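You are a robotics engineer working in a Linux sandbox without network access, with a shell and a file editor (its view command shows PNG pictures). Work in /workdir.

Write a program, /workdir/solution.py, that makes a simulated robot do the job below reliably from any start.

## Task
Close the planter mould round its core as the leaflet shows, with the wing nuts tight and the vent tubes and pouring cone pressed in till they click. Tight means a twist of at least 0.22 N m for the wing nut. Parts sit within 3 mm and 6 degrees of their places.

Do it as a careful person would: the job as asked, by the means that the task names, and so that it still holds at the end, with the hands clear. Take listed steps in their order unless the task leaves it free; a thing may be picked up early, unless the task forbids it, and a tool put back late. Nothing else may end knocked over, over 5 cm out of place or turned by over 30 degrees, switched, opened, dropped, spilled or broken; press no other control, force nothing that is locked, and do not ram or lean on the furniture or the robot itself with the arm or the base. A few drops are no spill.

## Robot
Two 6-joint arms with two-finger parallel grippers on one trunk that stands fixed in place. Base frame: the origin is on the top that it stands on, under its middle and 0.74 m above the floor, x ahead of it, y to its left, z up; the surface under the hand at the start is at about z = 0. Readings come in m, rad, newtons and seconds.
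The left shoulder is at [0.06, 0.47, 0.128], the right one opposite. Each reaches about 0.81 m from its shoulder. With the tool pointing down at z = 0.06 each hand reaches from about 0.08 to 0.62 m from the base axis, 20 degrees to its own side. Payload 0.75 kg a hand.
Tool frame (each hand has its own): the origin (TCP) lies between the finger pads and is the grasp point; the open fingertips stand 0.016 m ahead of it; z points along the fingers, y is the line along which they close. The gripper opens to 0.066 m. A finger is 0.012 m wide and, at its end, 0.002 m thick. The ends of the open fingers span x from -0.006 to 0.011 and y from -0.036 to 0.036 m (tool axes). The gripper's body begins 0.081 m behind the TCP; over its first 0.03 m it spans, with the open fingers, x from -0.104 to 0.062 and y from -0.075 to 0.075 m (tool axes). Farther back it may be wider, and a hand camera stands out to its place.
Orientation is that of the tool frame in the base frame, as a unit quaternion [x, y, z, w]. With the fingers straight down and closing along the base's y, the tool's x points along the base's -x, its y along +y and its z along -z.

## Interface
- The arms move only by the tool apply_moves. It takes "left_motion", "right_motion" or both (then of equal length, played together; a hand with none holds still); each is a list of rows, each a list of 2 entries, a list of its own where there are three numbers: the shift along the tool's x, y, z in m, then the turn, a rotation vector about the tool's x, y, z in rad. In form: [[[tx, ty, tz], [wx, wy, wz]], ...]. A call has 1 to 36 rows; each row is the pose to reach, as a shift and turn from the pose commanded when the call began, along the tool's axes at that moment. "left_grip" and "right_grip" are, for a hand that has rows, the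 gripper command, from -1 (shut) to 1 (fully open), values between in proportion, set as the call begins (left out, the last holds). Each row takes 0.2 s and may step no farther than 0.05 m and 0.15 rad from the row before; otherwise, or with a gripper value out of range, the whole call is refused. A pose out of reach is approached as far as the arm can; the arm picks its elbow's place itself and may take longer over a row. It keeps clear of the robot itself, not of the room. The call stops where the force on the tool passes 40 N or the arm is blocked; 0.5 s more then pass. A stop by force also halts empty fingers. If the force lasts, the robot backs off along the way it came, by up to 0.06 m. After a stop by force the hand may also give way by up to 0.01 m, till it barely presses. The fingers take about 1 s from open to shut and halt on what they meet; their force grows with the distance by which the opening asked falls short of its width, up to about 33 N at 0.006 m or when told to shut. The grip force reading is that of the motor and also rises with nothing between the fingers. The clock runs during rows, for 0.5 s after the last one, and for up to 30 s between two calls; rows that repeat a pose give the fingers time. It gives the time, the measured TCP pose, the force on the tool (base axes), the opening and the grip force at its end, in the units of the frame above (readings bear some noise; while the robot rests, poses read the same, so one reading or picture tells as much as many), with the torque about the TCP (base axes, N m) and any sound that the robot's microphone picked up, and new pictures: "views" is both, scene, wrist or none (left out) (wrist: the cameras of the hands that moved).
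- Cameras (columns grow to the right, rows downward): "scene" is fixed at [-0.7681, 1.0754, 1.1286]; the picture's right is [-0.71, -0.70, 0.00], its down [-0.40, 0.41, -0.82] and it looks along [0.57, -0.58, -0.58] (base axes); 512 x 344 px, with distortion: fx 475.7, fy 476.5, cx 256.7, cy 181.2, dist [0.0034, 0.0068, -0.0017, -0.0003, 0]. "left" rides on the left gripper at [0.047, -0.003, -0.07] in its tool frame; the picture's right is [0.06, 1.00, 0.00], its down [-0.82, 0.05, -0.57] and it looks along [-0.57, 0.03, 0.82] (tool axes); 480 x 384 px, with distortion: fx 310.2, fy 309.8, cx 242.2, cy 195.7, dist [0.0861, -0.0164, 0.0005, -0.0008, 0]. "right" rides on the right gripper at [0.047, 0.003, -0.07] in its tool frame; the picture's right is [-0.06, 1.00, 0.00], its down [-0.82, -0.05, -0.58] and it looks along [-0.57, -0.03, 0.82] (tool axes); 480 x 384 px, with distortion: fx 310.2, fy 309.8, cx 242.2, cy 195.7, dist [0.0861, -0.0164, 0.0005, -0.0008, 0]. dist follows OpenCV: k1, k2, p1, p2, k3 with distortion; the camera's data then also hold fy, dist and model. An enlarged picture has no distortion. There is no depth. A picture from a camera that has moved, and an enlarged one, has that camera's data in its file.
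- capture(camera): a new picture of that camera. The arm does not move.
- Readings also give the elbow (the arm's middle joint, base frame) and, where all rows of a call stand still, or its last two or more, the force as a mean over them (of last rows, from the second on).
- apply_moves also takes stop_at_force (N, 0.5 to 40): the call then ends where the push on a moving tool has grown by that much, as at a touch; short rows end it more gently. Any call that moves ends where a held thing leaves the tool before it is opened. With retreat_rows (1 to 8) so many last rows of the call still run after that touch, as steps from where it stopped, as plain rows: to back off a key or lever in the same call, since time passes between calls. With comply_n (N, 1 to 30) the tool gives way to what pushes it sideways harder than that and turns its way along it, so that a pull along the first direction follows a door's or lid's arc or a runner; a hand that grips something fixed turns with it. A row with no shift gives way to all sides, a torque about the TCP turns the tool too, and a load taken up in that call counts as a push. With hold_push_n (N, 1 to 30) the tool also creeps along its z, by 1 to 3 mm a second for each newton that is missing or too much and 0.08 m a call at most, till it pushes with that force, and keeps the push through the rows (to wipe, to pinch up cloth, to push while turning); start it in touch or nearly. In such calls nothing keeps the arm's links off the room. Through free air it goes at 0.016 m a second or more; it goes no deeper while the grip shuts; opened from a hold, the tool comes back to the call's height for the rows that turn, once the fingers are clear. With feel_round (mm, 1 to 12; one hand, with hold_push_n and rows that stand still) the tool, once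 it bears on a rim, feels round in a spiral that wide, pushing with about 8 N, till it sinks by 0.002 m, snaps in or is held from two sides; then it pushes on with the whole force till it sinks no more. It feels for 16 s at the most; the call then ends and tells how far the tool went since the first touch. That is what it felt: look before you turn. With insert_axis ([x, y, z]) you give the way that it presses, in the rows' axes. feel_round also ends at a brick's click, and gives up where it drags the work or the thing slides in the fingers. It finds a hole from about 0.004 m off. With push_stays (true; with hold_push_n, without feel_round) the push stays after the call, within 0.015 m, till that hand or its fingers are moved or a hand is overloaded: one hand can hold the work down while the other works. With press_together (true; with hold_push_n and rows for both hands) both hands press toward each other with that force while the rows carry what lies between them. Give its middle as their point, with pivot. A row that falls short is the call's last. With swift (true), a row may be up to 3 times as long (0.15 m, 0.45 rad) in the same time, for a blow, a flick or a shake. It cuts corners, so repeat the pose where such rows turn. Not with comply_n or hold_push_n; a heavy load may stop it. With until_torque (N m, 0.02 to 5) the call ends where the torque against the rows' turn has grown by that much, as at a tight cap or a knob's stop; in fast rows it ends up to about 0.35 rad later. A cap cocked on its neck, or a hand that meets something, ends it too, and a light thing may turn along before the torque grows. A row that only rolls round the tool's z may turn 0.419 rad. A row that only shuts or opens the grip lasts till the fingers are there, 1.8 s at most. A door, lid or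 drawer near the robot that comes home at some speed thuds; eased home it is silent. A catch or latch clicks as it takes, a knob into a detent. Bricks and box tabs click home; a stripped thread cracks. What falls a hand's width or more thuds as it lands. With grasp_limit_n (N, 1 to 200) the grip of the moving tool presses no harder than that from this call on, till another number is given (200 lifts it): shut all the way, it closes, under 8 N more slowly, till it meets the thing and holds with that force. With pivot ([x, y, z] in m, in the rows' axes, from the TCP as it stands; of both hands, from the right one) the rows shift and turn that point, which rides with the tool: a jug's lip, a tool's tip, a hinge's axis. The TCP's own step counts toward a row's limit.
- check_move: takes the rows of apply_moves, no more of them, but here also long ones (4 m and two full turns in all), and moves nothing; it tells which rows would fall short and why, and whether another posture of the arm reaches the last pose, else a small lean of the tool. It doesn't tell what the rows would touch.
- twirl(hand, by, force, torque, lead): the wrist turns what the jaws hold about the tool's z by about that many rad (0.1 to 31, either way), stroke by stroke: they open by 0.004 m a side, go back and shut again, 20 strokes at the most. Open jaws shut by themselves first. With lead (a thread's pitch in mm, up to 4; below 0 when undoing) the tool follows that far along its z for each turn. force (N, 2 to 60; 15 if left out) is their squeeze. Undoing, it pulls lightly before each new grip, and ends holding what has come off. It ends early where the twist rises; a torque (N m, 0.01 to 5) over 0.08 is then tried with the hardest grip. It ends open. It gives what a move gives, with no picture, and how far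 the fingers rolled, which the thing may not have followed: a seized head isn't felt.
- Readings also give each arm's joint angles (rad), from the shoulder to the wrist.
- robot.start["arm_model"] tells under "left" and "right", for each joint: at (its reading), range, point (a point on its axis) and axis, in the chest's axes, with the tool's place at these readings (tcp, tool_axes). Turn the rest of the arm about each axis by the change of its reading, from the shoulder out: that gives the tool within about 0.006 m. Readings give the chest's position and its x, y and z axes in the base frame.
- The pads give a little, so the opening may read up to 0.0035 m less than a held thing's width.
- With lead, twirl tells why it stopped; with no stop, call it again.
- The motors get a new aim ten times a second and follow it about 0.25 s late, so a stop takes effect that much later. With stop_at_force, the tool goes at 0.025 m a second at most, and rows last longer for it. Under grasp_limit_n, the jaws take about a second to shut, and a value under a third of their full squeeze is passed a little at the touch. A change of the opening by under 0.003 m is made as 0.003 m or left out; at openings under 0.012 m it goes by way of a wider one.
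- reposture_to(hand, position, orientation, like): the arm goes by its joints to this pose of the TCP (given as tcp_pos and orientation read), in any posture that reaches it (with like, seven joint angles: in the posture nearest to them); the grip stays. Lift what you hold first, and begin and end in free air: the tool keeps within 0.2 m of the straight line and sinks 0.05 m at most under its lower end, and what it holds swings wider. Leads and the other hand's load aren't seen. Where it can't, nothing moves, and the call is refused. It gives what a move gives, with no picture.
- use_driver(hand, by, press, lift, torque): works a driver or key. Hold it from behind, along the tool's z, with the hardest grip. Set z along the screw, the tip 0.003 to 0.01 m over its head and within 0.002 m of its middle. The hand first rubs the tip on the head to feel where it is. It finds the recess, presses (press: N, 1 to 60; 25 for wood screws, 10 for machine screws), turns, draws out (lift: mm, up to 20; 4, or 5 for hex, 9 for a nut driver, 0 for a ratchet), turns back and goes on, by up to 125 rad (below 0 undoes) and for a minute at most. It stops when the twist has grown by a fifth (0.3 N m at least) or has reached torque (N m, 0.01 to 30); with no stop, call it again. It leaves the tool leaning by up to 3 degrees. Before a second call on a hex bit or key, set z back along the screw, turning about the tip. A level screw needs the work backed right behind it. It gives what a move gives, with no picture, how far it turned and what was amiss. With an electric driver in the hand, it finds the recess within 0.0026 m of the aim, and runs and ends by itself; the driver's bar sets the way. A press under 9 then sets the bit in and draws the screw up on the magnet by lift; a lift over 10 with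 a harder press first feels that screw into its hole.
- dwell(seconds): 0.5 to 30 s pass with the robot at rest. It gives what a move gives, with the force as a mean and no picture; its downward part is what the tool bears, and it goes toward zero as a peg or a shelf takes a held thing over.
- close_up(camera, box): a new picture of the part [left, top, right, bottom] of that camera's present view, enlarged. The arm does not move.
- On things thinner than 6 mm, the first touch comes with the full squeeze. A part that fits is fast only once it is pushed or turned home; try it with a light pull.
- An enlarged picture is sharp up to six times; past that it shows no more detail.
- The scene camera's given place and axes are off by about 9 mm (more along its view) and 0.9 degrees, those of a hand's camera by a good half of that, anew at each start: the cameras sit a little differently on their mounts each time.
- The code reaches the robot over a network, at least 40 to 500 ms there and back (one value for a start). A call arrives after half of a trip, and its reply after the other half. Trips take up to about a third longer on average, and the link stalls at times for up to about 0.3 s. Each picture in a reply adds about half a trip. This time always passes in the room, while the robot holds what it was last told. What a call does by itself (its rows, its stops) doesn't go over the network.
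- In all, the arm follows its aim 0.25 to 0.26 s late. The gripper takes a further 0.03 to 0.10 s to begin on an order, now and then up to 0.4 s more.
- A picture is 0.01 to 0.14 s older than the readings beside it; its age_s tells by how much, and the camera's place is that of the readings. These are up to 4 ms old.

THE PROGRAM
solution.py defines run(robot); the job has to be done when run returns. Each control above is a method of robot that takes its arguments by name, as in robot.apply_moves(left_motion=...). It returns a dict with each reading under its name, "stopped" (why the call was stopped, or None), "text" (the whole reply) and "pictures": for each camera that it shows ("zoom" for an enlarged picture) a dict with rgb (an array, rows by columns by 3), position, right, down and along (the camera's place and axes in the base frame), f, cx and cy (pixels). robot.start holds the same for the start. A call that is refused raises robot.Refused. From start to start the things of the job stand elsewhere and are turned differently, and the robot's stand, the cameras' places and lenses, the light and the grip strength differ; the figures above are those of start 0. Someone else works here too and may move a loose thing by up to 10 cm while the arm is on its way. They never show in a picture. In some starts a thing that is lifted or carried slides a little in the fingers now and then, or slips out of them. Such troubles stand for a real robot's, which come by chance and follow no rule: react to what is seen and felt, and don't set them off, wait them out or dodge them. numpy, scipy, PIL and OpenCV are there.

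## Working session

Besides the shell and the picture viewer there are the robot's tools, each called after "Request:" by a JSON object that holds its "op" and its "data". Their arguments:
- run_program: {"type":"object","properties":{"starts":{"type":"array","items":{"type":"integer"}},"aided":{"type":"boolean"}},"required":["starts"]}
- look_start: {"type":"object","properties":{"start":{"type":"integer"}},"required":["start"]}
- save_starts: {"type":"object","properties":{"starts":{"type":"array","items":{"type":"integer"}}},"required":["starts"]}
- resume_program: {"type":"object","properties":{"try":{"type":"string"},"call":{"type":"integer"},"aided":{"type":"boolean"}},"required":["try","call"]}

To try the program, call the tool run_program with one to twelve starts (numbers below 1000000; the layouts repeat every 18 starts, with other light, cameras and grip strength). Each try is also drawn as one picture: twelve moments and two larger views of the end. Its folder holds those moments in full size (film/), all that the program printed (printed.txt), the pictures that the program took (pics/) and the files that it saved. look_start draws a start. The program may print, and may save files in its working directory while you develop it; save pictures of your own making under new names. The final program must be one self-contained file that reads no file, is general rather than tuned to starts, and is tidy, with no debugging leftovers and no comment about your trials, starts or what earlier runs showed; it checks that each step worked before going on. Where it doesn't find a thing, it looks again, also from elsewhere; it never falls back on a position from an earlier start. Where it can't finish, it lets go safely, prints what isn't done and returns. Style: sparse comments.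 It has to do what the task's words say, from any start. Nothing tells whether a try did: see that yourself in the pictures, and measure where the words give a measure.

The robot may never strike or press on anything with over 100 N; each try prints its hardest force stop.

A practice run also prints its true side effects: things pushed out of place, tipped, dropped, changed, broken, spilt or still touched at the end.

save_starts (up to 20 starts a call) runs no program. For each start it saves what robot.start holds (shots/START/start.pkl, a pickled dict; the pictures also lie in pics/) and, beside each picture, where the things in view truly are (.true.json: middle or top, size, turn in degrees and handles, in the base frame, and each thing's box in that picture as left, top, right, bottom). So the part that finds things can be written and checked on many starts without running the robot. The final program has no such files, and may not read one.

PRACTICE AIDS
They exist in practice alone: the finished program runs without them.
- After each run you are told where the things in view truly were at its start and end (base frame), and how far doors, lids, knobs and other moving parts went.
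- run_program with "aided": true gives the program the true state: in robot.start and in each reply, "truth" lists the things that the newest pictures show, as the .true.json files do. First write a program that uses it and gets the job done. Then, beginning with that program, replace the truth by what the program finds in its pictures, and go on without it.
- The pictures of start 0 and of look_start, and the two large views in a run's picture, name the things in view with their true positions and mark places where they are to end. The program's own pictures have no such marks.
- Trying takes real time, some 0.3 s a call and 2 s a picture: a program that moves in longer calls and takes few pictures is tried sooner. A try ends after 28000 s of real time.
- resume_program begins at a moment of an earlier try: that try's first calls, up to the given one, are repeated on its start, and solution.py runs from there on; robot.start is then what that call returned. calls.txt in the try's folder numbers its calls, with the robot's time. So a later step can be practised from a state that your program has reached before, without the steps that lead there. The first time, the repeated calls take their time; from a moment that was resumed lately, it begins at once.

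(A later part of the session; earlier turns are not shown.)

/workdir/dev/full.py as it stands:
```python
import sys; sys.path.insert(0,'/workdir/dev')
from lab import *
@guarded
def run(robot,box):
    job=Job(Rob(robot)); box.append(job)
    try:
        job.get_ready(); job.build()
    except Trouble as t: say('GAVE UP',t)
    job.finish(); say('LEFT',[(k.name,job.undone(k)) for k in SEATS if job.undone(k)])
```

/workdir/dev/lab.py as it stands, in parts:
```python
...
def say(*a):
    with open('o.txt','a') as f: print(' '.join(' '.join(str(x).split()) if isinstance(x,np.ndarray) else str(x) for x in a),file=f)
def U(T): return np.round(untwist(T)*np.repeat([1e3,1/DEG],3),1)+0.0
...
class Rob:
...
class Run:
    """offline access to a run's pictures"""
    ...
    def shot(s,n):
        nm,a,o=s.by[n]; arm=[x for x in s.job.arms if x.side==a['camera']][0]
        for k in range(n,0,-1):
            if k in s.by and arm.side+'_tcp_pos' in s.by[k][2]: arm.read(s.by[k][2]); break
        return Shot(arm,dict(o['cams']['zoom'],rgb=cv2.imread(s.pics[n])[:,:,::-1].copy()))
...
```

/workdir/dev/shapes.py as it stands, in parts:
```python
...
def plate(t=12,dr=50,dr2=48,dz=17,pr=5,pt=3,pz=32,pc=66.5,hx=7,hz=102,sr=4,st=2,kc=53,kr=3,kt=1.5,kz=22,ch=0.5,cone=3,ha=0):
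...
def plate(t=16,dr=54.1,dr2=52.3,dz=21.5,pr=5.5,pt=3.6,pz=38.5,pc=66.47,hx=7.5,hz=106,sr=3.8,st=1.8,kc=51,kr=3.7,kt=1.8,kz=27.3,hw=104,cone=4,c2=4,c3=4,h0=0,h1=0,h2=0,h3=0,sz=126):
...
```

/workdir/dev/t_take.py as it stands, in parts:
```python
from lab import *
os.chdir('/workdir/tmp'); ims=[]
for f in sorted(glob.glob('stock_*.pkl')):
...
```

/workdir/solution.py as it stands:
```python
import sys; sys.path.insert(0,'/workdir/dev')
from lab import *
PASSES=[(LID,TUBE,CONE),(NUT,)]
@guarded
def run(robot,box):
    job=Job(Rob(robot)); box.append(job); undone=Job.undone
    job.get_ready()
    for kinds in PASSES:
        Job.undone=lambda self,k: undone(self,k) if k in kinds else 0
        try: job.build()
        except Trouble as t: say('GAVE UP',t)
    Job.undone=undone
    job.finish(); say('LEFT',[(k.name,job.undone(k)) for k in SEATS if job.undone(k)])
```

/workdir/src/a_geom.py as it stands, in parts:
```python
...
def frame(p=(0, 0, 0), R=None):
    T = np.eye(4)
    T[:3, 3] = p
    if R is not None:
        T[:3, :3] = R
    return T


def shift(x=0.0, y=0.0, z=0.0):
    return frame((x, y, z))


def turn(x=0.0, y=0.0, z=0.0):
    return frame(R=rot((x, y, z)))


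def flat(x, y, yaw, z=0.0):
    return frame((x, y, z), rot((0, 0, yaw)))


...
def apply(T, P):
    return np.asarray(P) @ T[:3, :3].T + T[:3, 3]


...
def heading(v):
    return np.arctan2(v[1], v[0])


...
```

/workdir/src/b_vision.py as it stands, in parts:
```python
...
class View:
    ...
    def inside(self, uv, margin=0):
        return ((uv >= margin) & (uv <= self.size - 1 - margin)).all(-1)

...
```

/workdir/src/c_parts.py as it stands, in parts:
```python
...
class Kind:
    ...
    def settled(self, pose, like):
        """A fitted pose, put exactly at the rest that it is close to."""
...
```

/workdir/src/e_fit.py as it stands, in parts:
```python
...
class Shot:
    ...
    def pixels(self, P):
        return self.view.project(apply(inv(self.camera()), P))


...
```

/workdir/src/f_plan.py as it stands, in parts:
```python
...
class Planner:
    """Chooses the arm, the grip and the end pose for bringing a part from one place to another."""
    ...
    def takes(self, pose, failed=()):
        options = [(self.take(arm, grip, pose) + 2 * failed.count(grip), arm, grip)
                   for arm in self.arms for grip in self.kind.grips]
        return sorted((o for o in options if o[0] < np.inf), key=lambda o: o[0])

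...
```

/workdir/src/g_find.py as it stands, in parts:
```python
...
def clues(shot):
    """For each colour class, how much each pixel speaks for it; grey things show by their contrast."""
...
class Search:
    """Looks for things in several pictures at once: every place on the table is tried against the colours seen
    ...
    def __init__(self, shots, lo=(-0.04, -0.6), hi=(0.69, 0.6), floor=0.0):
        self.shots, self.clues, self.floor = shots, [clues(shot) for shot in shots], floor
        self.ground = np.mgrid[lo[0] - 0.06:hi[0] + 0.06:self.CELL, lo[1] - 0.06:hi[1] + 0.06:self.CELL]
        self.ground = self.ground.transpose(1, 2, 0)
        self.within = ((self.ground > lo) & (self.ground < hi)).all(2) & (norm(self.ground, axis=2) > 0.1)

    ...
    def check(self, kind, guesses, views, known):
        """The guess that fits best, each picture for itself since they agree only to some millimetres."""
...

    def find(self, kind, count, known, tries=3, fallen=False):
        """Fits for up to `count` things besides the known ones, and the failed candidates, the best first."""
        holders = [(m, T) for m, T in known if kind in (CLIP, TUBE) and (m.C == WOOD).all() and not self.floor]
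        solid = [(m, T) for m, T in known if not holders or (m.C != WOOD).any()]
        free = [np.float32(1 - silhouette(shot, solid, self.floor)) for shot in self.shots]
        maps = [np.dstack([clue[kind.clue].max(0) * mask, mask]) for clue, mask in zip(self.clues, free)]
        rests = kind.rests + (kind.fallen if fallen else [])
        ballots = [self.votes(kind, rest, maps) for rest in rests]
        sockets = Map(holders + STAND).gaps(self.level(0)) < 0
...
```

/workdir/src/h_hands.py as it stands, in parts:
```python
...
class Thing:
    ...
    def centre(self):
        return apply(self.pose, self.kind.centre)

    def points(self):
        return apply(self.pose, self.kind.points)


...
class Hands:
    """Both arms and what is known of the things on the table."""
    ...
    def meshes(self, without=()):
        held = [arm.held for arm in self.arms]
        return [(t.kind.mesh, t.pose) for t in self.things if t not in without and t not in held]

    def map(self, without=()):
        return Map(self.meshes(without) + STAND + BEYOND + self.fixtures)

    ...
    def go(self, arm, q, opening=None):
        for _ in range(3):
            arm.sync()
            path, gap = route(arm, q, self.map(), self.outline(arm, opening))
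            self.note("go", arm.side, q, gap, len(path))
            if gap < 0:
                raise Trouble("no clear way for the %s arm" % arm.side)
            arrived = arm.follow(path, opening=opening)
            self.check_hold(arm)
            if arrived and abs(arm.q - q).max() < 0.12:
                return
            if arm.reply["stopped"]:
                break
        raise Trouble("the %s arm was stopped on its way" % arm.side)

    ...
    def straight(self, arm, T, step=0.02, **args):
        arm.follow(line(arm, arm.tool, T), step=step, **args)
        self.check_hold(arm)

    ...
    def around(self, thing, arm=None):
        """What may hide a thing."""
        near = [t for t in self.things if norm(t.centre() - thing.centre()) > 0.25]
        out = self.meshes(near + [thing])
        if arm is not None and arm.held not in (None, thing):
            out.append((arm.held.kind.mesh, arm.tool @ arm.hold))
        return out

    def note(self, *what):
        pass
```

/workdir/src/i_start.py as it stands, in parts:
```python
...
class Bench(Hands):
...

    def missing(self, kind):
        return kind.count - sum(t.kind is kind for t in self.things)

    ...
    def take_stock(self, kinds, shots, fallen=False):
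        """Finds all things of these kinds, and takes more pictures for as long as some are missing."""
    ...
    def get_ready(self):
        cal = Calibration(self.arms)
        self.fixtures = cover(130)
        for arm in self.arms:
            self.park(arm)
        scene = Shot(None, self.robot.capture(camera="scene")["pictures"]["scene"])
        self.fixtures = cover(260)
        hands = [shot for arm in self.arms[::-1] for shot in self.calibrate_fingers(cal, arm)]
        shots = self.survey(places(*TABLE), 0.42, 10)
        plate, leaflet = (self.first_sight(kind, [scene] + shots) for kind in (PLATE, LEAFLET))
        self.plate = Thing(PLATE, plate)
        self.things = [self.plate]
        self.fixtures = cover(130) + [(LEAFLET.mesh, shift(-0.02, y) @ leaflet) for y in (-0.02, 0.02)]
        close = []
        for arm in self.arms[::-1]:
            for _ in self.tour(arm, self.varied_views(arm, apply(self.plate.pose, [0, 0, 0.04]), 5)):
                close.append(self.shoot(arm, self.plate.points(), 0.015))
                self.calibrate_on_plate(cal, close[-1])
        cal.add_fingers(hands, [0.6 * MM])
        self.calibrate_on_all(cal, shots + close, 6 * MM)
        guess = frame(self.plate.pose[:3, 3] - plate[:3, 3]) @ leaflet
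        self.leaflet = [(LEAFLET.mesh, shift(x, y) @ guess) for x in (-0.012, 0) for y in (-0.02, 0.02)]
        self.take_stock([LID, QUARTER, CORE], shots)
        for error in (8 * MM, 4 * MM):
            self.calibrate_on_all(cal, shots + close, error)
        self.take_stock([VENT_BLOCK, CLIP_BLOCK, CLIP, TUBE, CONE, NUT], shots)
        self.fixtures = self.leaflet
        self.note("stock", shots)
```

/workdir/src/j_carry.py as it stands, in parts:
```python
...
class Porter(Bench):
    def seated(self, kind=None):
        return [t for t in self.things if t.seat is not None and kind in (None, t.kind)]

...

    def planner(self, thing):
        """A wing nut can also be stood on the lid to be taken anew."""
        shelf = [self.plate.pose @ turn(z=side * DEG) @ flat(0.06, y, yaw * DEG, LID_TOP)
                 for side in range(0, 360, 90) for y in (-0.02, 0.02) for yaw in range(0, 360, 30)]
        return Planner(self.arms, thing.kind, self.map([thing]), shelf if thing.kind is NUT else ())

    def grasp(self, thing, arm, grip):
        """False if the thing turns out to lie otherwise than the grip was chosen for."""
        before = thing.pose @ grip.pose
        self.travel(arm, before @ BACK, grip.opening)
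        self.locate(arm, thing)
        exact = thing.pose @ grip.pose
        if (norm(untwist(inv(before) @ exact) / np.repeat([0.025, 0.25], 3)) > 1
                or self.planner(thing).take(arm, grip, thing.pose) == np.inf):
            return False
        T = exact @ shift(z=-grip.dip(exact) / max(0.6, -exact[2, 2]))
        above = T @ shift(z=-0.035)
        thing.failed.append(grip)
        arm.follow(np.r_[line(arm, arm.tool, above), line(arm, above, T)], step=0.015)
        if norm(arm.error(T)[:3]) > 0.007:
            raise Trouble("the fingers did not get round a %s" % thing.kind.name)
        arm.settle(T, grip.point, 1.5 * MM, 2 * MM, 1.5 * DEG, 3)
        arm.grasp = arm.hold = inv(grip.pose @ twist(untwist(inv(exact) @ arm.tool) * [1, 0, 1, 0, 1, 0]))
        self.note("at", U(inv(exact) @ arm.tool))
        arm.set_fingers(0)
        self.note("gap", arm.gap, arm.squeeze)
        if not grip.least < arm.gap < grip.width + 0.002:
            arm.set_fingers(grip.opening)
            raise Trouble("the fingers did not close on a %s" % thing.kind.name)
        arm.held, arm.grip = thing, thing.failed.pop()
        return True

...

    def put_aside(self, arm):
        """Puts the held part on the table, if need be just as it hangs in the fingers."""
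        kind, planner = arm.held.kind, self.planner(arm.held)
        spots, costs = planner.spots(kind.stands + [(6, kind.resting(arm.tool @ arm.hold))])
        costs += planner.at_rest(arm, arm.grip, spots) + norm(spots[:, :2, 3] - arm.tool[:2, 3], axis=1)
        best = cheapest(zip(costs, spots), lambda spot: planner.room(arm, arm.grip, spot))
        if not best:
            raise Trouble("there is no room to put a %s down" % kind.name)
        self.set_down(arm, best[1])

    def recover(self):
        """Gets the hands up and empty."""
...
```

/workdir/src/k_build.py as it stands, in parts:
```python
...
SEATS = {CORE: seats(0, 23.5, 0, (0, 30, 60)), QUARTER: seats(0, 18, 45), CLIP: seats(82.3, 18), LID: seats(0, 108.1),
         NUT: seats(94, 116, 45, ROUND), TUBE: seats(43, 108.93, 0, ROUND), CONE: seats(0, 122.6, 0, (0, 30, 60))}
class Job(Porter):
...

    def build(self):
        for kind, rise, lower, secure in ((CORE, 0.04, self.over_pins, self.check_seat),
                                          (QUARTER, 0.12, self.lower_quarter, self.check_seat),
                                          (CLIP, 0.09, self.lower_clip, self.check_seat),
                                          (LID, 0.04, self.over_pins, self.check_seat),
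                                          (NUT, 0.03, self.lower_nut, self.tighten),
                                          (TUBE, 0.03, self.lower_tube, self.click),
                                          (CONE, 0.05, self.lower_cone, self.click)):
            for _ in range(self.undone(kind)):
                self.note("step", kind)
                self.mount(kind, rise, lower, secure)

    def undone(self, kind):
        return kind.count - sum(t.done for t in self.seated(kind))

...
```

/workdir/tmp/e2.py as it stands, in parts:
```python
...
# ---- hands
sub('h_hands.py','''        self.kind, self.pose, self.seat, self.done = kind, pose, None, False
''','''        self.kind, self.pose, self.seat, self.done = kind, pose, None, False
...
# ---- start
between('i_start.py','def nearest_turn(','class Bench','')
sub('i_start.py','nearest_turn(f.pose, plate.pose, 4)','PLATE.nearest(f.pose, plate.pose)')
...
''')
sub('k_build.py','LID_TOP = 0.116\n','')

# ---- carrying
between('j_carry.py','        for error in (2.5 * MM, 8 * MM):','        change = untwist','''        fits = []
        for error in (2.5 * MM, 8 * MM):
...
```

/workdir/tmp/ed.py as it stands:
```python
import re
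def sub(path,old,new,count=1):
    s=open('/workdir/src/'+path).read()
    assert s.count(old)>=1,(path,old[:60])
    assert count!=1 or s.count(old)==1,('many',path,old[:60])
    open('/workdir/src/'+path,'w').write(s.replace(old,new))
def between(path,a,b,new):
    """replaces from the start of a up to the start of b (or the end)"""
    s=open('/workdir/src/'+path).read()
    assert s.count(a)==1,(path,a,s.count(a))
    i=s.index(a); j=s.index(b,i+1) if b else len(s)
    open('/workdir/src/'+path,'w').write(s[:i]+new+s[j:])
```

```bash
cd /workdir; cat > tmp/e3.py <<'EOF'
from ed import *
sub('h_hands.py','''    def map(self, without=()):
        return Map(self.meshes(without) + STAND + BEYOND + self.fixtures)''','''    def map(self, without=(), extra=()):
        return Map(self.meshes(without) + STAND + BEYOND + self.fixtures + list(extra))''')
between('j_carry.py','    def planner(self','    def grasp(','''    def planner(self, thing, extra=()):
        """A wing nut can also be stood on the lid to be taken anew."""
        shelf = [lid.pose @ turn(z=side * DEG) @ flat(0.06, y, yaw * DEG, LID.size[2] - 0.022)
                 for lid in self.seated(LID) if thing.kind is NUT
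                 for side in range(0, 360, 90) for y in (-0.02, 0.02) for yaw in range(0, 360, 30)]
        return Planner(self.arms, thing.kind, self.map([thing], extra), shelf)

''')
sub('j_carry.py','LID.size[2] - 0.022)','0.0079)')
sub('j_carry.py','def put_aside(self, arm):','def put_aside(self, arm, extra=()):')
sub('j_carry.py','self.planner(arm.held)','self.planner(arm.held, extra)')
sub('k_build.py','''    def build(self):
''','''    def clear_site(self):
        """Moves a small part away if the closed mould would leave no room to take it."""
        mould = [(kind.mesh, self.plate.pose @ seat) for kind in (LID, NUT) for seat in SEATS[kind][::6]]
        for thing in [t for t in self.things if t.kind in (NUT, TUBE, CONE)]:
            if norm(thing.centre() - self.plate.centre()) < 0.25:
                now, later = (self.planner(thing, extra).takes(thing.pose) for extra in ((), mould))
                try:
                    if now and (not later or later[0][0] > now[0][0] + 4) and self.grasp(thing, *now[0][1:]):
                        self.note("clearing", thing.kind.name)
                        arm = now[0][1]
                        self.straight(arm, shift(z=0.03) @ arm.tool)
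                        self.put_aside(arm, mould)
                except Trouble:
                    self.recover()

    def build(self):
''')
sub('k_build.py','''            for _ in range(self.undone(kind)):
''','''            if kind in (QUARTER, LID) and self.undone(kind):
                self.clear_site()
            for _ in range(self.undone(kind)):
''')
between('i_start.py','        guess = frame(self.plate.pose[:3, 3] - plate','        self.take_stock([LID','''        self.place_leaflet(frame(self.plate.pose[:3, 3] - plate[:3, 3]) @ leaflet, shots + close)
''')
sub('i_start.py','''    def missing(self''','''    def place_leaflet(self, guess, shots):
        """The leaflet's stand is only to be kept clear of, by a wider margin where it was seen poorly."""
        shots = [s for s in shots if s.view.inside(s.pixels(apply(guess, LEAFLET.points[::50]))).mean() > 0.1]
        fit = shots and Fit(LEAFLET.mesh, guess, shots, frame(guess[:3, 3]), (15, 15, 1, 0.2, 0.5, 3), 15 * MM)
        pose, margin = (fit.pose, 0.011) if fit and fit.support > 0.5 and fit.seen > 250 else (guess, 0.02)
        self.note("leaflet", margin, U(pose), fit and (round(fit.support, 2), fit.seen))
        self.leaflet = [(LEAFLET.mesh, shift(x, y) @ pose) for x in (-margin, 0) for y in (-margin, margin)]

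    def missing(self''')
EOF
cd tmp; python e3.py; cd ..; grep -E "held|mould|examine" runs/041_start1/o.txt | sed -n '1,1p' >/dev/null; cat > tmp/a.py <<'EOF'
import sys; sys.path.insert(0,'/workdir/dev')
from lab import *
import lab
os.chdir('/workdir/tmp'); lab.say=lambda *a: print(*a); lab.snap=lambda *a:None
class Stop(Exception): pass
r=Run('041_start1',7); job=r.job
for t in job.things: t.failed=[]
job.missed=[]; job.robot=Rob(type('R',(),dict(Refused=Stop,start=None))(),**job.robot)
nut=[t for t in job.things if t.kind is NUT and t.seat is None][0]
for n in (716,723,737,743,902,909,924,950,972):
    sh=r.shot(n); job.shoot=lambda *a:sh; nut.pose=flat(.1,-.209,-175*DEG)@NUT.rests[1]
    t0=time.time(); f=Search([sh],(.075,-.235),(.125,-.185)).find(NUT,1,job.around(nut),1,True)[0]
    p=NUT.settled(f.pose,f.pose); print(n,'%.2f'%f.support,'up',np.round(f.pose[2,:3],2),np.round(p[2,:3],2),np.round(f.centre,3),'%.1fs'%(time.time()-t0))
r=Run('041_start10',5); job=r.job
for n in (276,268):
    sh=r.shot(n); 
    for t in job.seated(TUBE):
        f=Fit(TUBE.mesh,t.pose,[sh],t.pose,(1,1,2.5,4,4,5),3*MM,job.around(t)); print(n,'%.2f/%d'%(f.support,f.seen),U(inv(t.pose)@f.pose))
EOF
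timeout 500 python tmp/a.py
```

```text
716 0.58 up [ 0.03  1.   -0.01] [-0.  1.  0.] [ 0.093 -0.222  0.009] 0.9s
723 0.55 up [ 0.53  0.85 -0.04] [ 0.53  0.85 -0.04] [ 0.099 -0.219  0.009] 1.0s
737 0.79 up [-0.02  0.86 -0.51] [-0.    0.86 -0.52] [ 0.097 -0.215  0.007] 0.9s
743 0.50 up [ 0.46  0.89 -0.01] [ 0.37  0.93 -0.  ] [ 0.093 -0.207  0.009] 1.0s
902 0.73 up [-0.3   0.95 -0.01] [-0.37  0.93 -0.  ] [ 0.099 -0.211  0.009] 1.0s
909 0.55 up [-0.55  0.83 -0.01] [-0.55  0.83 -0.01] [ 0.101 -0.209  0.009] 0.9s
924 0.79 up [-0.01  0.84 -0.55] [ 0.    0.86 -0.52] [ 0.101 -0.204  0.008] 0.6s
950 0.69 up [ 0.03  0.86 -0.5 ] [ 0.    0.86 -0.52] [ 0.1   -0.205  0.009] 0.9s
972 0.52 up [-0.54  0.84  0.01] [-0.54  0.84  0.01] [ 0.101 -0.21   0.009] 0.5s
276 0.64/100 [ 0.3  0.9  2.5 -0.3  0.  -0.7]
276 0.62/26 [ 0.  -0.4 -0.1  1.4  0.1 -0.1]
276 0.70/47 [-0.7 -0.7  0.9  0.8 -0.1  0.2]
276 0.00/0 [0. 0. 0. 0. 0. 0.]
268 0.60/97 [ 0.1  1.2  3.2 -0.5 -0.1  0.4]
268 0.39/18 [ 0.1 -1.   0.   0.9  0.3  0.2]
268 0.62/40 [-0.7 -0.7  0.8  1.2 -0.4  0.1]
268 0.02/5 [ 0.   0.  -0.1  0.1  0.   0. ]
```

```bash
cd /workdir; cat > tmp/e4.py <<'EOF'
from ed import *
between('g_find.py','            fit = self.check(kind, guesses','            fit.vote, fit.centre','''            others = known + [(kind.mesh, f.pose) for f in good]
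            fit = self.check(kind, guesses, views, others)
            if fallen and 0.35 < fit.support < 0.7:
                centre = apply(fit.pose, kind.centre)
                guesses = [flat(*centre[:2], heading(fit.pose[:, 2]) - heading(rest[:, 2]) + yaw * DEG, self.floor) @ rest
                           for rest in rests if abs(rest[2, 2]) < 0.9 for yaw in (-40, -20, 0, 20, 40, 160, 180, 200)]
                fit = self.check(kind, guesses + [fit.pose], views, others)
''')
EOF
cd tmp; python e4.py; cd ..; sed -i '/^r=Run(.041_start10/,$d' tmp/a.py; timeout 500 python tmp/a.py
```

```text
716 0.77 up [0.32 0.95 0.02] [ 0.37  0.93 -0.  ] [ 0.099 -0.216  0.01 ] 1.3s
723 0.50 up [-0.    0.87 -0.5 ] [-0.    0.86 -0.52] [ 0.097 -0.221  0.007] 1.6s
737 0.76 up [-0.01  0.86 -0.52] [-0.    0.86 -0.52] [ 0.097 -0.213  0.008] 1.6s
743 0.74 up [-0.02  0.86 -0.52] [-0.    0.86 -0.52] [ 0.097 -0.214  0.008] 1.6s
902 0.73 up [-0.3   0.95 -0.01] [-0.37  0.93 -0.  ] [ 0.099 -0.211  0.009] 1.0s
909 0.74 up [-0.33  0.94  0.  ] [-0.37  0.93  0.  ] [ 0.098 -0.21   0.01 ] 1.6s
924 0.79 up [-0.01  0.84 -0.55] [ 0.    0.86 -0.52] [ 0.101 -0.204  0.008] 0.6s
950 0.77 up [ 0.02  0.86 -0.51] [ 0.    0.86 -0.52] [ 0.1   -0.206  0.008] 1.5s
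972 0.57 up [-0.54  0.84  0.02] [-0.54  0.84  0.02] [ 0.098 -0.212  0.009] 0.8s
```

```bash
cd /workdir; cat > tmp/e5.py <<'EOF'
from ed import *
between('g_find.py','            if fallen and 0.35','            fit.vote, fit.centre','''            for _ in range(3):
                if fallen and 0.35 < fit.support < 0.65:
                    fit = self.check(kind, self.variants(kind, fit.pose, rests) + [fit.pose], views, others)
''')
sub('g_find.py','''    def find(self''','''    def variants(self, kind, pose, rests):
        """Other ways in which a thing might lie at about the same place."""
        centre, scatter = apply(pose, kind.centre)[:2], self.chance.normal
        return [flat(*scatter(centre, 0.003), heading(pose[:, 2]) - heading(rest[:, 2]) + scatter(yaw, 8) * DEG, self.floor)
                @ rest for rest in rests if abs(rest[2, 2]) < 0.9 for yaw in (-45, -20, 0, 0, 20, 45, 90, 160, 200, 270)]

    def find(self''')
sub('g_find.py','''[clues(shot) for shot in shots], floor
''','''[clues(shot) for shot in shots], floor
        self.chance = np.random.default_rng(0)
''')
EOF
cd tmp; python e5.py; cd ..; timeout 500 python tmp/a.py; cat >> dev/lab.py <<'EOF'
class Abort(BaseException): pass
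_note=note
def capped(self,what,*a):
    _note(self,what,*a)
    if what=='TROUBLE':
        capped.n+=1; say('    truth',[(t['name'][-7:],t['centre'],t['tilt']) for t in self.robot.truth if t['tilt'] not in (0,90)][:4])
        if capped.n>capped.most or self.robot.time>capped.time: raise RuntimeError('dev cap')
capped.n=0; capped.most=9; capped.time=3000
Hands.note=capped
EOF
cp dev/full.py solution.py
```

```text
716 0.77 up [0.32 0.95 0.01] [0.37 0.93 0.  ] [ 0.099 -0.216  0.009] 1.6s
723 0.79 up [-0.35  0.94  0.01] [-0.37  0.93  0.  ] [ 0.094 -0.215  0.01 ] 2.2s
737 0.79 up [-0.03  0.86 -0.51] [-0.    0.86 -0.52] [ 0.098 -0.213  0.008] 2.2s
743 0.76 up [-0.03  0.86 -0.51] [-0.    0.86 -0.52] [ 0.097 -0.214  0.008] 3.0s
902 0.73 up [-0.3   0.95 -0.01] [-0.37  0.93 -0.  ] [ 0.099 -0.211  0.009] 1.0s
909 0.76 up [-0.33  0.94  0.01] [-0.37  0.93  0.  ] [ 0.098 -0.21   0.01 ] 2.3s
924 0.79 up [-0.01  0.84 -0.55] [ 0.    0.86 -0.52] [ 0.101 -0.204  0.008] 0.6s
950 0.69 up [ 0.03  0.86 -0.5 ] [ 0.    0.86 -0.52] [ 0.1   -0.205  0.009] 0.9s
972 0.74 up [-0.33  0.94 -0.  ] [-0.37  0.93 -0.  ] [ 0.095 -0.212  0.01 ] 1.2s
```

```bash
cd /workdir; ls; wc -l src/*.py dev/*.py; cat solution.py; cat dev/sum.sh; cat dev/lab.py
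```

```text
ck
dev
pics
runs
shots
solution.py
src
src_old
start0
tmp
   197 src/a_geom.py
   174 src/b_vision.py
   222 src/c_parts.py
   230 src/d_arm.py
   106 src/e_fit.py
   191 src/f_plan.py
   157 src/g_find.py
   181 src/h_hands.py
   150 src/i_start.py
   205 src/j_carry.py
   309 src/k_build.py
    56 dev/base.py
    26 dev/build.py
    14 dev/dbg.py
    78 dev/eng.py
   134 dev/ex.py
    20 dev/fit_base.py
    50 dev/fit_finger.py
    13 dev/fit_lid.py
    15 dev/fit_parts.py
    15 dev/fit_plate.py
     9 dev/fit_plate2.py
     9 dev/full.py
    44 dev/kin0.py
   156 dev/lab.py
    16 dev/leaf.py
    15 dev/mont.py
    13 dev/part.py
    21 dev/servo0.py
    17 dev/servo1.py
    23 dev/servo2.py
    14 dev/servo3.py
     9 dev/servo4.py
    12 dev/servo5.py
    38 dev/servo6.py
    26 dev/servo7.py
    17 dev/servo8.py
    31 dev/servo9.py
    82 dev/shapes.py
     5 dev/show7.py
    25 dev/show8.py
     3 dev/t1.py
     8 dev/t_blk.py
    15 dev/t_cover.py
    39 dev/t_find.py
    13 dev/t_fing.py
    16 dev/t_fing2.py
    20 dev/t_fing3.py
    13 dev/t_flip.py
    35 dev/t_plan.py
     9 dev/t_rep.py
    11 dev/t_scene.py
    22 dev/t_show.py
    12 dev/t_side.py
    24 dev/t_take.py
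    31 dev/test_cal.py
  3396 total
import sys; sys.path.insert(0,'/workdir/dev')
from lab import *
@guarded
def run(robot,box):
    job=Job(Rob(robot)); box.append(job)
    try:
        job.get_ready(); job.build()
    except Trouble as t: say('GAVE UP',t)
    job.finish(); say('LEFT',[(k.name,job.undone(k)) for k in SEATS if job.undone(k)])
#!/bin/bash
# sum.sh RUN : short account of a batch
for d in /workdir/runs/$1_*; do echo "#### $(basename $d)"; grep -E "^==|TROUBLE|GAVE|^LEFT|^calls|Trace|Error|left the tool|thud|crack|out of reach|trouble" $d/o.txt | awk '/^==/{printf "%s%s:%s ", (nl?"":""), $3, substr($NF,3); nl=1; next} {if(nl)print ""; nl=0; print substr($0,1,110)}' | uniq -c | sed 's/^ *1 //'; done
"""dev harness: checkpoints, logging, truth seeds"""
from eng import *
import copyreg, time, traceback, os
KINDS={k.name:k for k in list(globals().values()) if isinstance(k,Kind)}
def _kind(n): return KINDS[n]
copyreg.pickle(Kind,lambda k:(_kind,(k.name,)))
def _view(u8,d):
    v=View.__new__(View); v.__dict__.update(d); v.rgb=u8.astype(np.float32); return v
copyreg.pickle(View,lambda v:(_view,(v.rgb.astype(np.float16),{k:x for k,x in v.__dict__.items() if k!='rgb'})))
def say(*a):
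    with open('o.txt','a') as f: print(' '.join(' '.join(str(x).split()) if isinstance(x,np.ndarray) else str(x) for x in a),file=f)
def U(T): return np.round(untwist(T)*np.repeat([1e3,1/DEG],3),1)+0.0
import eng; eng.U=U
class Rob:
    def __init__(s,robot,n=0,start=None):
        s.r=robot; s.n=n; s.Refused=robot.Refused; s.start=start or robot.start; s.log=[]; s.truth={}; s.truths=[]; s.time=0; s.wall=0
    def __getattr__(s,name):
        if name.startswith('__'): raise AttributeError(name)
        def f(**k):
            t=time.time(); out=getattr(s.r,name)(**k); s.n+=1; s.wall+=time.time()-t
            s.time=out.get('time_s',s.time)
            if 'truth' in out:
                s.truth=out['truth']
                if name=='close_up': s.truths.append(s.truth)
            s.log.append((s.n,name,k,dict({a:b for a,b in out.items() if a!='pictures' and (a!='truth' or name=='close_up')},cams={c:{a:b for a,b in p.items() if a!='rgb'} for c,p in out.get('pictures',{}).items()})))
            known=('time_s','left_','right_','chest ')
            extra=[l for l in out['text'].split('\n') if l and not l.startswith(known) and 'of its own' not in l and 'joints allow' not in l and not l.startswith('truth')]
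            if extra or out['stopped']: name=='capture' or say('   [%d %s]'%(s.n,name),out['stopped'] or '',' | '.join(extra)[:400])
            return out
        return f
    def __reduce__(s): return (dict,(dict(n=s.n,start=s.start),))
def checkpoint(job,name):
    os.makedirs('/workdir/ck',exist_ok=True)
    pickle.dump(job,open('/workdir/ck/%s.pkl'%name,'wb'))
    say('== checkpoint',name,os.path.basename(os.getcwd()),'call',job.robot.n,'t=%.0f'%job.robot.time)
def restore(robot,name):
    job=pickle.load(open('/workdir/ck/%s.pkl'%name,'rb'))
    job.robot=Rob(robot,**job.robot)
    for a in job.arms: a.robot=job.robot
    return job
def snap(job,tag,shots,*fits):
    ims=[draw(s.view,[e for f in fits for e in f.edges if e.view is s.view]) for s in shots]
    cv2.imwrite('d_%04d_%s.jpg'%(job.robot.n,tag.replace(' ','')),np.hstack(ims))
def rel(a,b,c): O=frame(c); return U(inv(a@O)@b@O)
def note(self,what,*a):
    sp=lambda f:'%.2f/%d'%(f.support,f.seen)
    if what=='cal': pass
    elif what=='first': say('  first',a[0].name,'%.2f %.2f'%(a[1].vote,a[1].quality),U(a[1].pose))
    elif what=='calibrated': say('  misfit %.1f %.1f'%(np.median(a[0].misfit),a[0].misfit.max()),U(self.plate.pose))
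    elif what=='found':
        if a[1]: say('  found',a[0].name,'|'.join('%.2f (%.2f,%.2f)'%(f.support,*f.centre[:2]) for f in a[1][:a[0].count+1]))
    elif what=='stock': cv2.imwrite('top.png',top(self,a[0]))
    elif what=='step':
        n=sum(t.done for t in self.things); say('== step',n,a[0].name,'call',self.robot.n,'t=%.0f'%self.robot.time); pickle.dump(self,open('ck_%d.pkl'%n,'wb'))
    elif what=='mould':
        fit,shot=a; say('  mould',sp(fit),U(inv(self.plate.pose)@fit.pose)); snap(self,'m',[shot],fit,*[f for f in getattr(note,'held',[]) if f.edges[0].view is shot.view])
    elif what=='held':
        arm,firm,slid,shot=a; t=shot.tool(); say('  held',sp(firm),U(inv(t)@firm.pose@inv(arm.grasp)),sp(slid),U(inv(t)@slid.pose@inv(arm.grasp))); note.held=[slid if slid.support>firm.support+.1 else firm]
    elif what=='examine':
        thing,fits,shot,plate=a; ref=plate@thing.seat if thing.seat is not None else thing.pose
        say('  examine',*[x for f in fits for x in (sp(f),rel(ref,f.pose,thing.kind.centre*[1,1,0]))]); snap(self,'x',[shot],fits[0])
    elif what=='locate':
        thing,fits,best,shot=a; say('  locate',[sp(f) for f in fits],U(inv(frame(thing.centre()))@best.pose@inv(thing.pose)@frame(thing.centre()))); snap(self,'l',[shot],best)
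    elif what=='go':
        if a[2]<0.008: say('  go',a[0],np.round(a[1],2),'gap %.0f'%(a[2]*1e3),a[3])
    else: say(' ',what,*a)
def top(job,shots):
    G=np.mgrid[.72:-.08:-.001,.66:-.66:-.001].transpose(1,2,0); P=np.dstack([G,np.full(G.shape[:2],.01)]); best=np.full(G.shape[:2],9.); im=np.zeros(G.shape[:2]+(3,),np.float32)
    for sh in shots:
        uv=sh.pixels(P).astype(np.float32); free=cv2.remap(np.float32(1-silhouette(sh,[])),uv,None,cv2.INTER_NEAREST)
        d=np.where(free>0,norm(P[...,:2]-sh.camera()[:2,3],axis=2),9); m=d<best; best[m]=d[m]; im[m]=cv2.remap(sh.view.rgb,uv,None,cv2.INTER_LINEAR)[m]
    im=(np.clip(im*1.4,0,1)*255).astype(np.uint8)[:,:,::-1].copy()
    for t in job.things:
        for p in t.points()[t.points()[:,2]<.02][::2]: cv2.circle(im,(int((.66-p[1])*1e3),int((.72-p[0])*1e3)),1,(0,255,0),-1)
    return im
def resume(robot,path):
    job=pickle.load(open('/workdir/runs/'+path,'rb')); job.robot=Rob(robot,**job.robot)
    for a in job.arms: a.robot=job.robot
    return job
Hands.note=note
def truth_pose(t):
    x,y,z=t['centre']; yaw=t['yaw']*DEG; n=t['name']
    if n=='mould plate': return PLATE,flat(x,y,yaw)
    if n=='mould core': return CORE,flat(x,y,0)
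    if n=='mould quarter': return QUARTER,flat(x,y,yaw)@shift(-.061)
    if n=='flange clip': return CLIP,flat(x,y,yaw,.005)
    if n=='mould lid': return LID,flat(x,y,yaw)
    if n=='wing nut': return NUT,flat(x,y,yaw,.009)@turn(x=np.pi/2)@shift(z=-.0115)
    if n=='vent tube': return TUBE,flat(x,y,yaw+np.pi/2,.0065)@turn(x=np.pi/2)@shift(z=-.0245)
    if n=='pouring cone': return CONE,flat(x,y,0)
def watchdog(cpu=2500,wall=4500):
    import threading
    t0=time.time(); c0=time.process_time()
    def watch():
        while True:
            threading.Event().wait(5)
            if time.process_time()-c0>cpu or time.time()-t0>wall: say('WATCHDOG'); os._exit(1)
    threading.Thread(target=watch,daemon=True).start()
def guarded(f):
    def run(robot):
        box=[]; t=time.time(); watchdog(); pickle.dump(robot.start,open('start.pkl','wb'))
        try: f(robot,box)
        except Exception: say(traceback.format_exc())
        if box:
            r=box[0].robot; pickle.dump(r.log,open('log.pkl','wb'))
            say('calls',r.n,'sim %.0f'%r.time,'wall %.0f'%(time.time()-t),'in calls %.0f'%r.wall,'cpu %.0f'%time.process_time())
    return run

def truths(job,name):
    return [(t['centre'],t['yaw'],t['tilt']) for t in job.robot.truth if name in t['name']]

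import json
class Replay:
    """gives back a run's replies in order, whatever is asked"""
    class Refused(Exception): pass
    def __init__(s,folder):
        s.folder=folder; s.log=pickle.load(open(folder+'/log.pkl','rb')); s.start=pickle.load(open(folder+'/start.pkl','rb')); s.k=0
        s.files=sorted((f for f in glob.glob(folder+'/pics/*.png') if '/000_' not in f),key=lambda f:int(os.path.basename(f).split('_')[0]))
    def __getattr__(s,name):
        def f(**k):
            n,nm,args,out=s.log[s.k]; s.k+=1; assert nm==name,(n,nm,name)
            out=dict(out,pictures={})
            for cam in out['cams']: out['pictures'][cam]=dict(out['cams'][cam],rgb=cv2.imread(s.files.pop(0))[:,:,::-1].copy())
            return out
        return f
def all_truths(lists):
    out={}
    for L in lists:
        for t in L: out[t['name'],round(t['centre'][0],2),round(t['centre'][1],2)]=t
    return list(out.values())
class Run:
    """offline access to a run's pictures"""
    def __init__(s,name,ck=None):
        s.folder='/workdir/runs/'+name.strip('/'); s.log=pickle.load(open(s.folder+'/log.pkl','rb'))
        s.by={n:(nm,a,o) for n,nm,a,o in s.log}
        fs=sorted((f for f in glob.glob(s.folder+'/pics/*.png') if '/000_' not in f),key=lambda f:int(os.path.basename(f).split('_')[0]))
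        s.pics=dict(zip([n for n,nm,a,o in s.log for c in o['cams']],fs))
        s.load(ck)
    def load(s,ck=None):
        s.job=pickle.load(open(s.folder+'/ck_%d.pkl'%ck if ck is not None else sorted(glob.glob(s.folder+'/ck_*.pkl'))[0],'rb')); return s.job
    def shot(s,n):
        nm,a,o=s.by[n]; arm=[x for x in s.job.arms if x.side==a['camera']][0]
        for k in range(n,0,-1):
            if k in s.by and arm.side+'_tcp_pos' in s.by[k][2]: arm.read(s.by[k][2]); break
        return Shot(arm,dict(o['cams']['zoom'],rgb=cv2.imread(s.pics[n])[:,:,::-1].copy()))
    def truth(s,n,name=''):
        return [t for t in s.by[n][2].get('truth',[]) if name in t['name']]
class Abort(BaseException): pass
_note=note
def capped(self,what,*a):
    _note(self,what,*a)
    if what=='TROUBLE':
        capped.n+=1; say('    truth',[(t['name'][-7:],t['centre'],t['tilt']) for t in self.robot.truth if t['tilt'] not in (0,90)][:4])
        if capped.n>capped.most or self.robot.time>capped.time: raise RuntimeError('dev cap')
capped.n=0; capped.most=9; capped.time=3000
Hands.note=capped
```

Request:
{"op": "run_program", "data": {"starts": [1,15,8,13], "aided": true}}

```text
start 1: the program ran to its end; ended at 1596 s after 750 calls; force stops 0; side effects: none; picture: runs/042_start1/film.png
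truly, at the start (base frame, m): mould plate middle [0.242, 0.02, 0.063], turned 102.0 degrees; mould core middle [0.424, 0.058, 0.035], turned -76.0 degrees; mould quarter middle [0.267, 0.222, 0.045], turned -24.0 degrees; flange clip middle [0.207, 0.401, 0.047], turned 98.0 degrees; mould quarter middle [0.076, 0.243, 0.045], turned -103.0 degrees; flange clip middle [0.259, 0.408, 0.047], turned 98.0 degrees; mould quarter middle [0.433, 0.203, 0.045], turned -92.0 degrees; flange clip middle [0.31, 0.415, 0.047], turned 98.0 degrees; mould quarter middle [0.436, 0.32, 0.045], turned 73.0 degrees; flange clip middle [0.362, 0.422, 0.047], turned 98.0 degrees; mould lid middle [0.07, -0.258, 0.015], turned 31.0 degrees; wing nut middle [0.552, -0.318, 0.009], turned 46.0 degrees; vent tube middle [0.279, -0.153, 0.007], turned 175.0 degrees; wing nut middle [0.325, -0.542, 0.009], turned -160.0 degrees; vent tube middle [0.289, -0.461, 0.007], turned -107.0 degrees; vent tube middle [0.321, -0.286, 0.007], turned -153.0 degrees
truly, at the end (base frame, m): mould plate middle [0.242, 0.019, 0.063], turned 102.0 degrees; mould core middle [0.242, 0.02, 0.058], turned -89.0 degrees; mould quarter middle [0.293, -0.014, 0.063], turned -34.0 degrees; flange clip middle [0.258, -0.062, 0.06], turned -79.0 degrees; mould quarter middle [0.191, 0.053, 0.063], turned 146.0 degrees; flange clip middle [0.161, 0.003, 0.06], turned -168.0 degrees; mould quarter middle [0.208, -0.031, 0.063], turned -123.0 degrees; flange clip middle [0.225, 0.101, 0.06], turned 103.0 degrees; mould quarter middle [0.275, 0.071, 0.063], turned 56.0 degrees; flange clip middle [0.323, 0.036, 0.06], turned 12.0 degrees; mould lid middle [0.243, 0.019, 0.123], turned 102.0 degrees; wing nut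 middle [0.294, 0.098, 0.128], turned -97.0 degrees; vent tube middle [0.285, 0.028, 0.134], turned -54.0 degrees; wing nut middle [0.321, -0.032, 0.128], turned -166.0 degrees; vent tube middle [0.201, 0.01, 0.134], turned -54.0 degrees; wing nut middle [0.19, -0.059, 0.128], turned 148.0 degrees

start 15: the program ran to its end; ended at 683 s after 373 calls; force stops 0; side effects: none; picture: runs/042_start15/film.png
truly, at the start (base frame, m): mould plate middle [0.279, 0.006, 0.063], turned -91.0 degrees; mould core middle [0.441, 0.048, 0.035], turned -108.0 degrees; mould quarter middle [0.262, 0.198, 0.045], turned 79.0 degrees; flange clip middle [0.304, 0.374, 0.047], turned 93.0 degrees; mould quarter middle [0.162, 0.315, 0.045], turned -125.0 degrees; flange clip middle [0.356, 0.376, 0.047], turned 93.0 degrees; mould quarter middle [0.474, 0.207, 0.045], turned -18.0 degrees; flange clip middle [0.408, 0.379, 0.047], turned 93.0 degrees; mould quarter middle [0.395, 0.455, 0.045], turned 95.0 degrees; flange clip middle [0.459, 0.382, 0.047], turned 93.0 degrees; mould lid middle [0.29, -0.263, 0.015], turned -87.0 degrees; wing nut middle [0.253, -0.415, 0.009], turned 145.0 degrees; vent tube middle [0.487, -0.022, 0.007], turned 158.0 degrees; wing nut middle [0.187, -0.431, 0.009], turned -140.0 degrees; vent tube middle [0.504, -0.076, 0.007], turned 21.0 degrees; wing nut middle [0.048, -0.319, 0.009], turned 89.0 degrees
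truly, at the end (base frame, m): mould plate middle [0.279, 0.006, 0.063], turned -90.0 degrees; mould core middle [0.279, 0.006, 0.058], turned -139.0 degrees; mould quarter middle [0.352, 0.048, 0.073], turned 44.0 degrees; flange clip middle [0.307, 0.088, 0.061], turned 89.0 degrees; mould quarter middle [0.328, -0.031, 0.074], turned -63.0 degrees; flange clip middle [0.281, -0.077, 0.06], turned -84.0 degrees; mould quarter middle [0.228, -0.031, 0.067], turned -158.0 degrees; flange clip middle [0.395, 0.117, 0.008], turned -82.0 degrees; mould quarter middle [0.258, 0.057, 0.067], turned 122.0 degrees; flange clip middle [0.208, 0.025, 0.061], turned 157.0 degrees; mould lid middle [0.29, -0.263, 0.015], turned -87.0 degrees; wing nut middle [0.253, -0.415, 0.009], turned 145.0 degrees; vent tube middle [0.487, -0.022, 0.007], turned 158.0 degrees; wing nut middle [0.187, -0.431, 0.009], turned -140.0 degrees; vent tube middle [0.504, -0.076, 0.007], turned 21.0 degrees; wing nut middle [0.048, -0.319, 0.009], turned 89.0 degrees

start 8: the program ran to its end; ended at 551 s after 309 calls; force stops 0; side effects: none; picture: runs/042_start8/film.png
truly, at the start (base frame, m): mould plate middle [0.31, 0.008, 0.063], turned -90.0 degrees; mould core middle [0.473, -0.024, 0.035], turned -24.0 degrees; mould quarter middle [0.216, 0.222, 0.045], turned -84.0 degrees; flange clip middle [0.236, 0.385, 0.047], turned 93.0 degrees; mould quarter middle [0.491, 0.307, 0.045], turned 83.0 degrees; flange clip middle [0.288, 0.388, 0.047], turned 93.0 degrees; mould quarter middle [0.419, 0.199, 0.045], turned 134.0 degrees; flange clip middle [0.34, 0.391, 0.047], turned 93.0 degrees; mould quarter middle [0.288, 0.495, 0.045], turned 44.0 degrees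; flange clip middle [0.392, 0.393, 0.047], turned 93.0 degrees; mould lid middle [0.093, -0.161, 0.015], turned 74.0 degrees; wing nut middle [0.071, -0.298, 0.009], turned 173.0 degrees; vent tube middle [0.159, -0.001, 0.007], turned 106.0 degrees; wing nut middle [0.581, -0.367, 0.009], turned 162.0 degrees; vent tube middle [0.432, -0.453, 0.007], turned 150.0 degrees; wing nut middle [0.512, -0.292, 0.009], turned 118.0 degrees
truly, at the end (base frame, m): mould plate middle [0.31, 0.008, 0.063], turned -90.0 degrees; mould core middle [0.31, 0.008, 0.058], turned 7.0 degrees; mould quarter middle [0.353, -0.035, 0.063], turned -44.0 degrees; flange clip middle [0.263, 0.317, 0.042], turned 121.0 degrees; mould quarter middle [0.353, 0.051, 0.063], turned 45.0 degrees; flange clip middle [0.227, 0.007, 0.06], turned -179.0 degrees; mould quarter middle [0.267, 0.051, 0.063], turned 136.0 degrees; flange clip middle [0.393, 0.008, 0.06], turned 0.0 degrees; mould quarter middle [0.267, -0.035, 0.063], turned -136.0 degrees; flange clip middle [0.309, 0.092, 0.06], turned 90.0 degrees; mould lid middle [0.093, -0.161, 0.015], turned 74.0 degrees; wing nut middle [0.071, -0.298, 0.009], turned 173.0 degrees; vent tube middle [0.156, 0.031, 0.007], turned -120.0 degrees; wing nut middle [0.581, -0.367, 0.009], turned 162.0 degrees; vent tube middle [0.432, -0.453, 0.007], turned 150.0 degrees; wing nut middle [0.512, -0.292, 0.009], turned 118.0 degrees

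start 13: the program ran to its end; ended at 535 s after 293 calls; force stops 0; side effects: none; picture: runs/042_start13/film.png
truly, at the start (base frame, m): mould plate middle [0.384, 0.026, 0.063], turned -102.0 degrees; mould core middle [0.57, 0.276, 0.035], turned -109.0 degrees; mould quarter middle [0.276, 0.22, 0.045], turned -95.0 degrees; flange clip middle [0.272, 0.391, 0.047], turned 115.0 degrees; mould quarter middle [0.149, 0.135, 0.045], turned -152.0 degrees; flange clip middle [0.319, 0.413, 0.047], turned 115.0 degrees; mould quarter middle [0.416, 0.213, 0.045], turned 87.0 degrees; flange clip middle [0.367, 0.434, 0.047], turned 115.0 degrees; mould quarter middle [0.432, 0.292, 0.045], turned 87.0 degrees; flange clip middle [0.414, 0.456, 0.047], turned 115.0 degrees; mould lid middle [0.27, -0.217, 0.015], turned -90.0 degrees; wing nut middle [0.349, -0.442, 0.009], turned 0.0 degrees; vent tube middle [0.376, -0.158, 0.007], turned -99.0 degrees; wing nut middle [0.085, -0.323, 0.009], turned 142.0 degrees; vent tube middle [0.475, -0.252, 0.007], turned 109.0 degrees; wing nut middle [0.506, -0.378, 0.009], turned -122.0 degrees
truly, at the end (base frame, m): mould plate middle [0.384, 0.026, 0.063], turned -102.0 degrees; mould core middle [0.384, 0.026, 0.058], turned -151.0 degrees; mould quarter middle [0.418, -0.024, 0.063], turned -56.0 degrees; flange clip middle [0.304, 0.042, 0.06], turned 169.0 degrees; mould quarter middle [0.435, 0.06, 0.063], turned 33.0 degrees; flange clip middle [0.365, 0.353, 0.042], turned 90.0 degrees; mould quarter middle [0.351, 0.077, 0.063], turned 124.0 degrees; flange clip middle [0.465, 0.009, 0.06], turned -15.0 degrees; mould quarter middle [0.334, -0.008, 0.063], turned -147.0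 degrees; flange clip middle [0.401, 0.108, 0.06], turned 79.0 degrees; mould lid middle [0.27, -0.217, 0.015], turned -90.0 degrees; wing nut middle [0.349, -0.442, 0.009], turned 0.0 degrees; vent tube middle [0.376, -0.158, 0.007], turned -99.0 degrees; wing nut middle [0.085, -0.323, 0.009], turned 142.0 degrees; vent tube middle [0.475, -0.252, 0.007], turned 109.0 degrees; wing nut middle [0.506, -0.378, 0.009], turned -122.0 degrees
```

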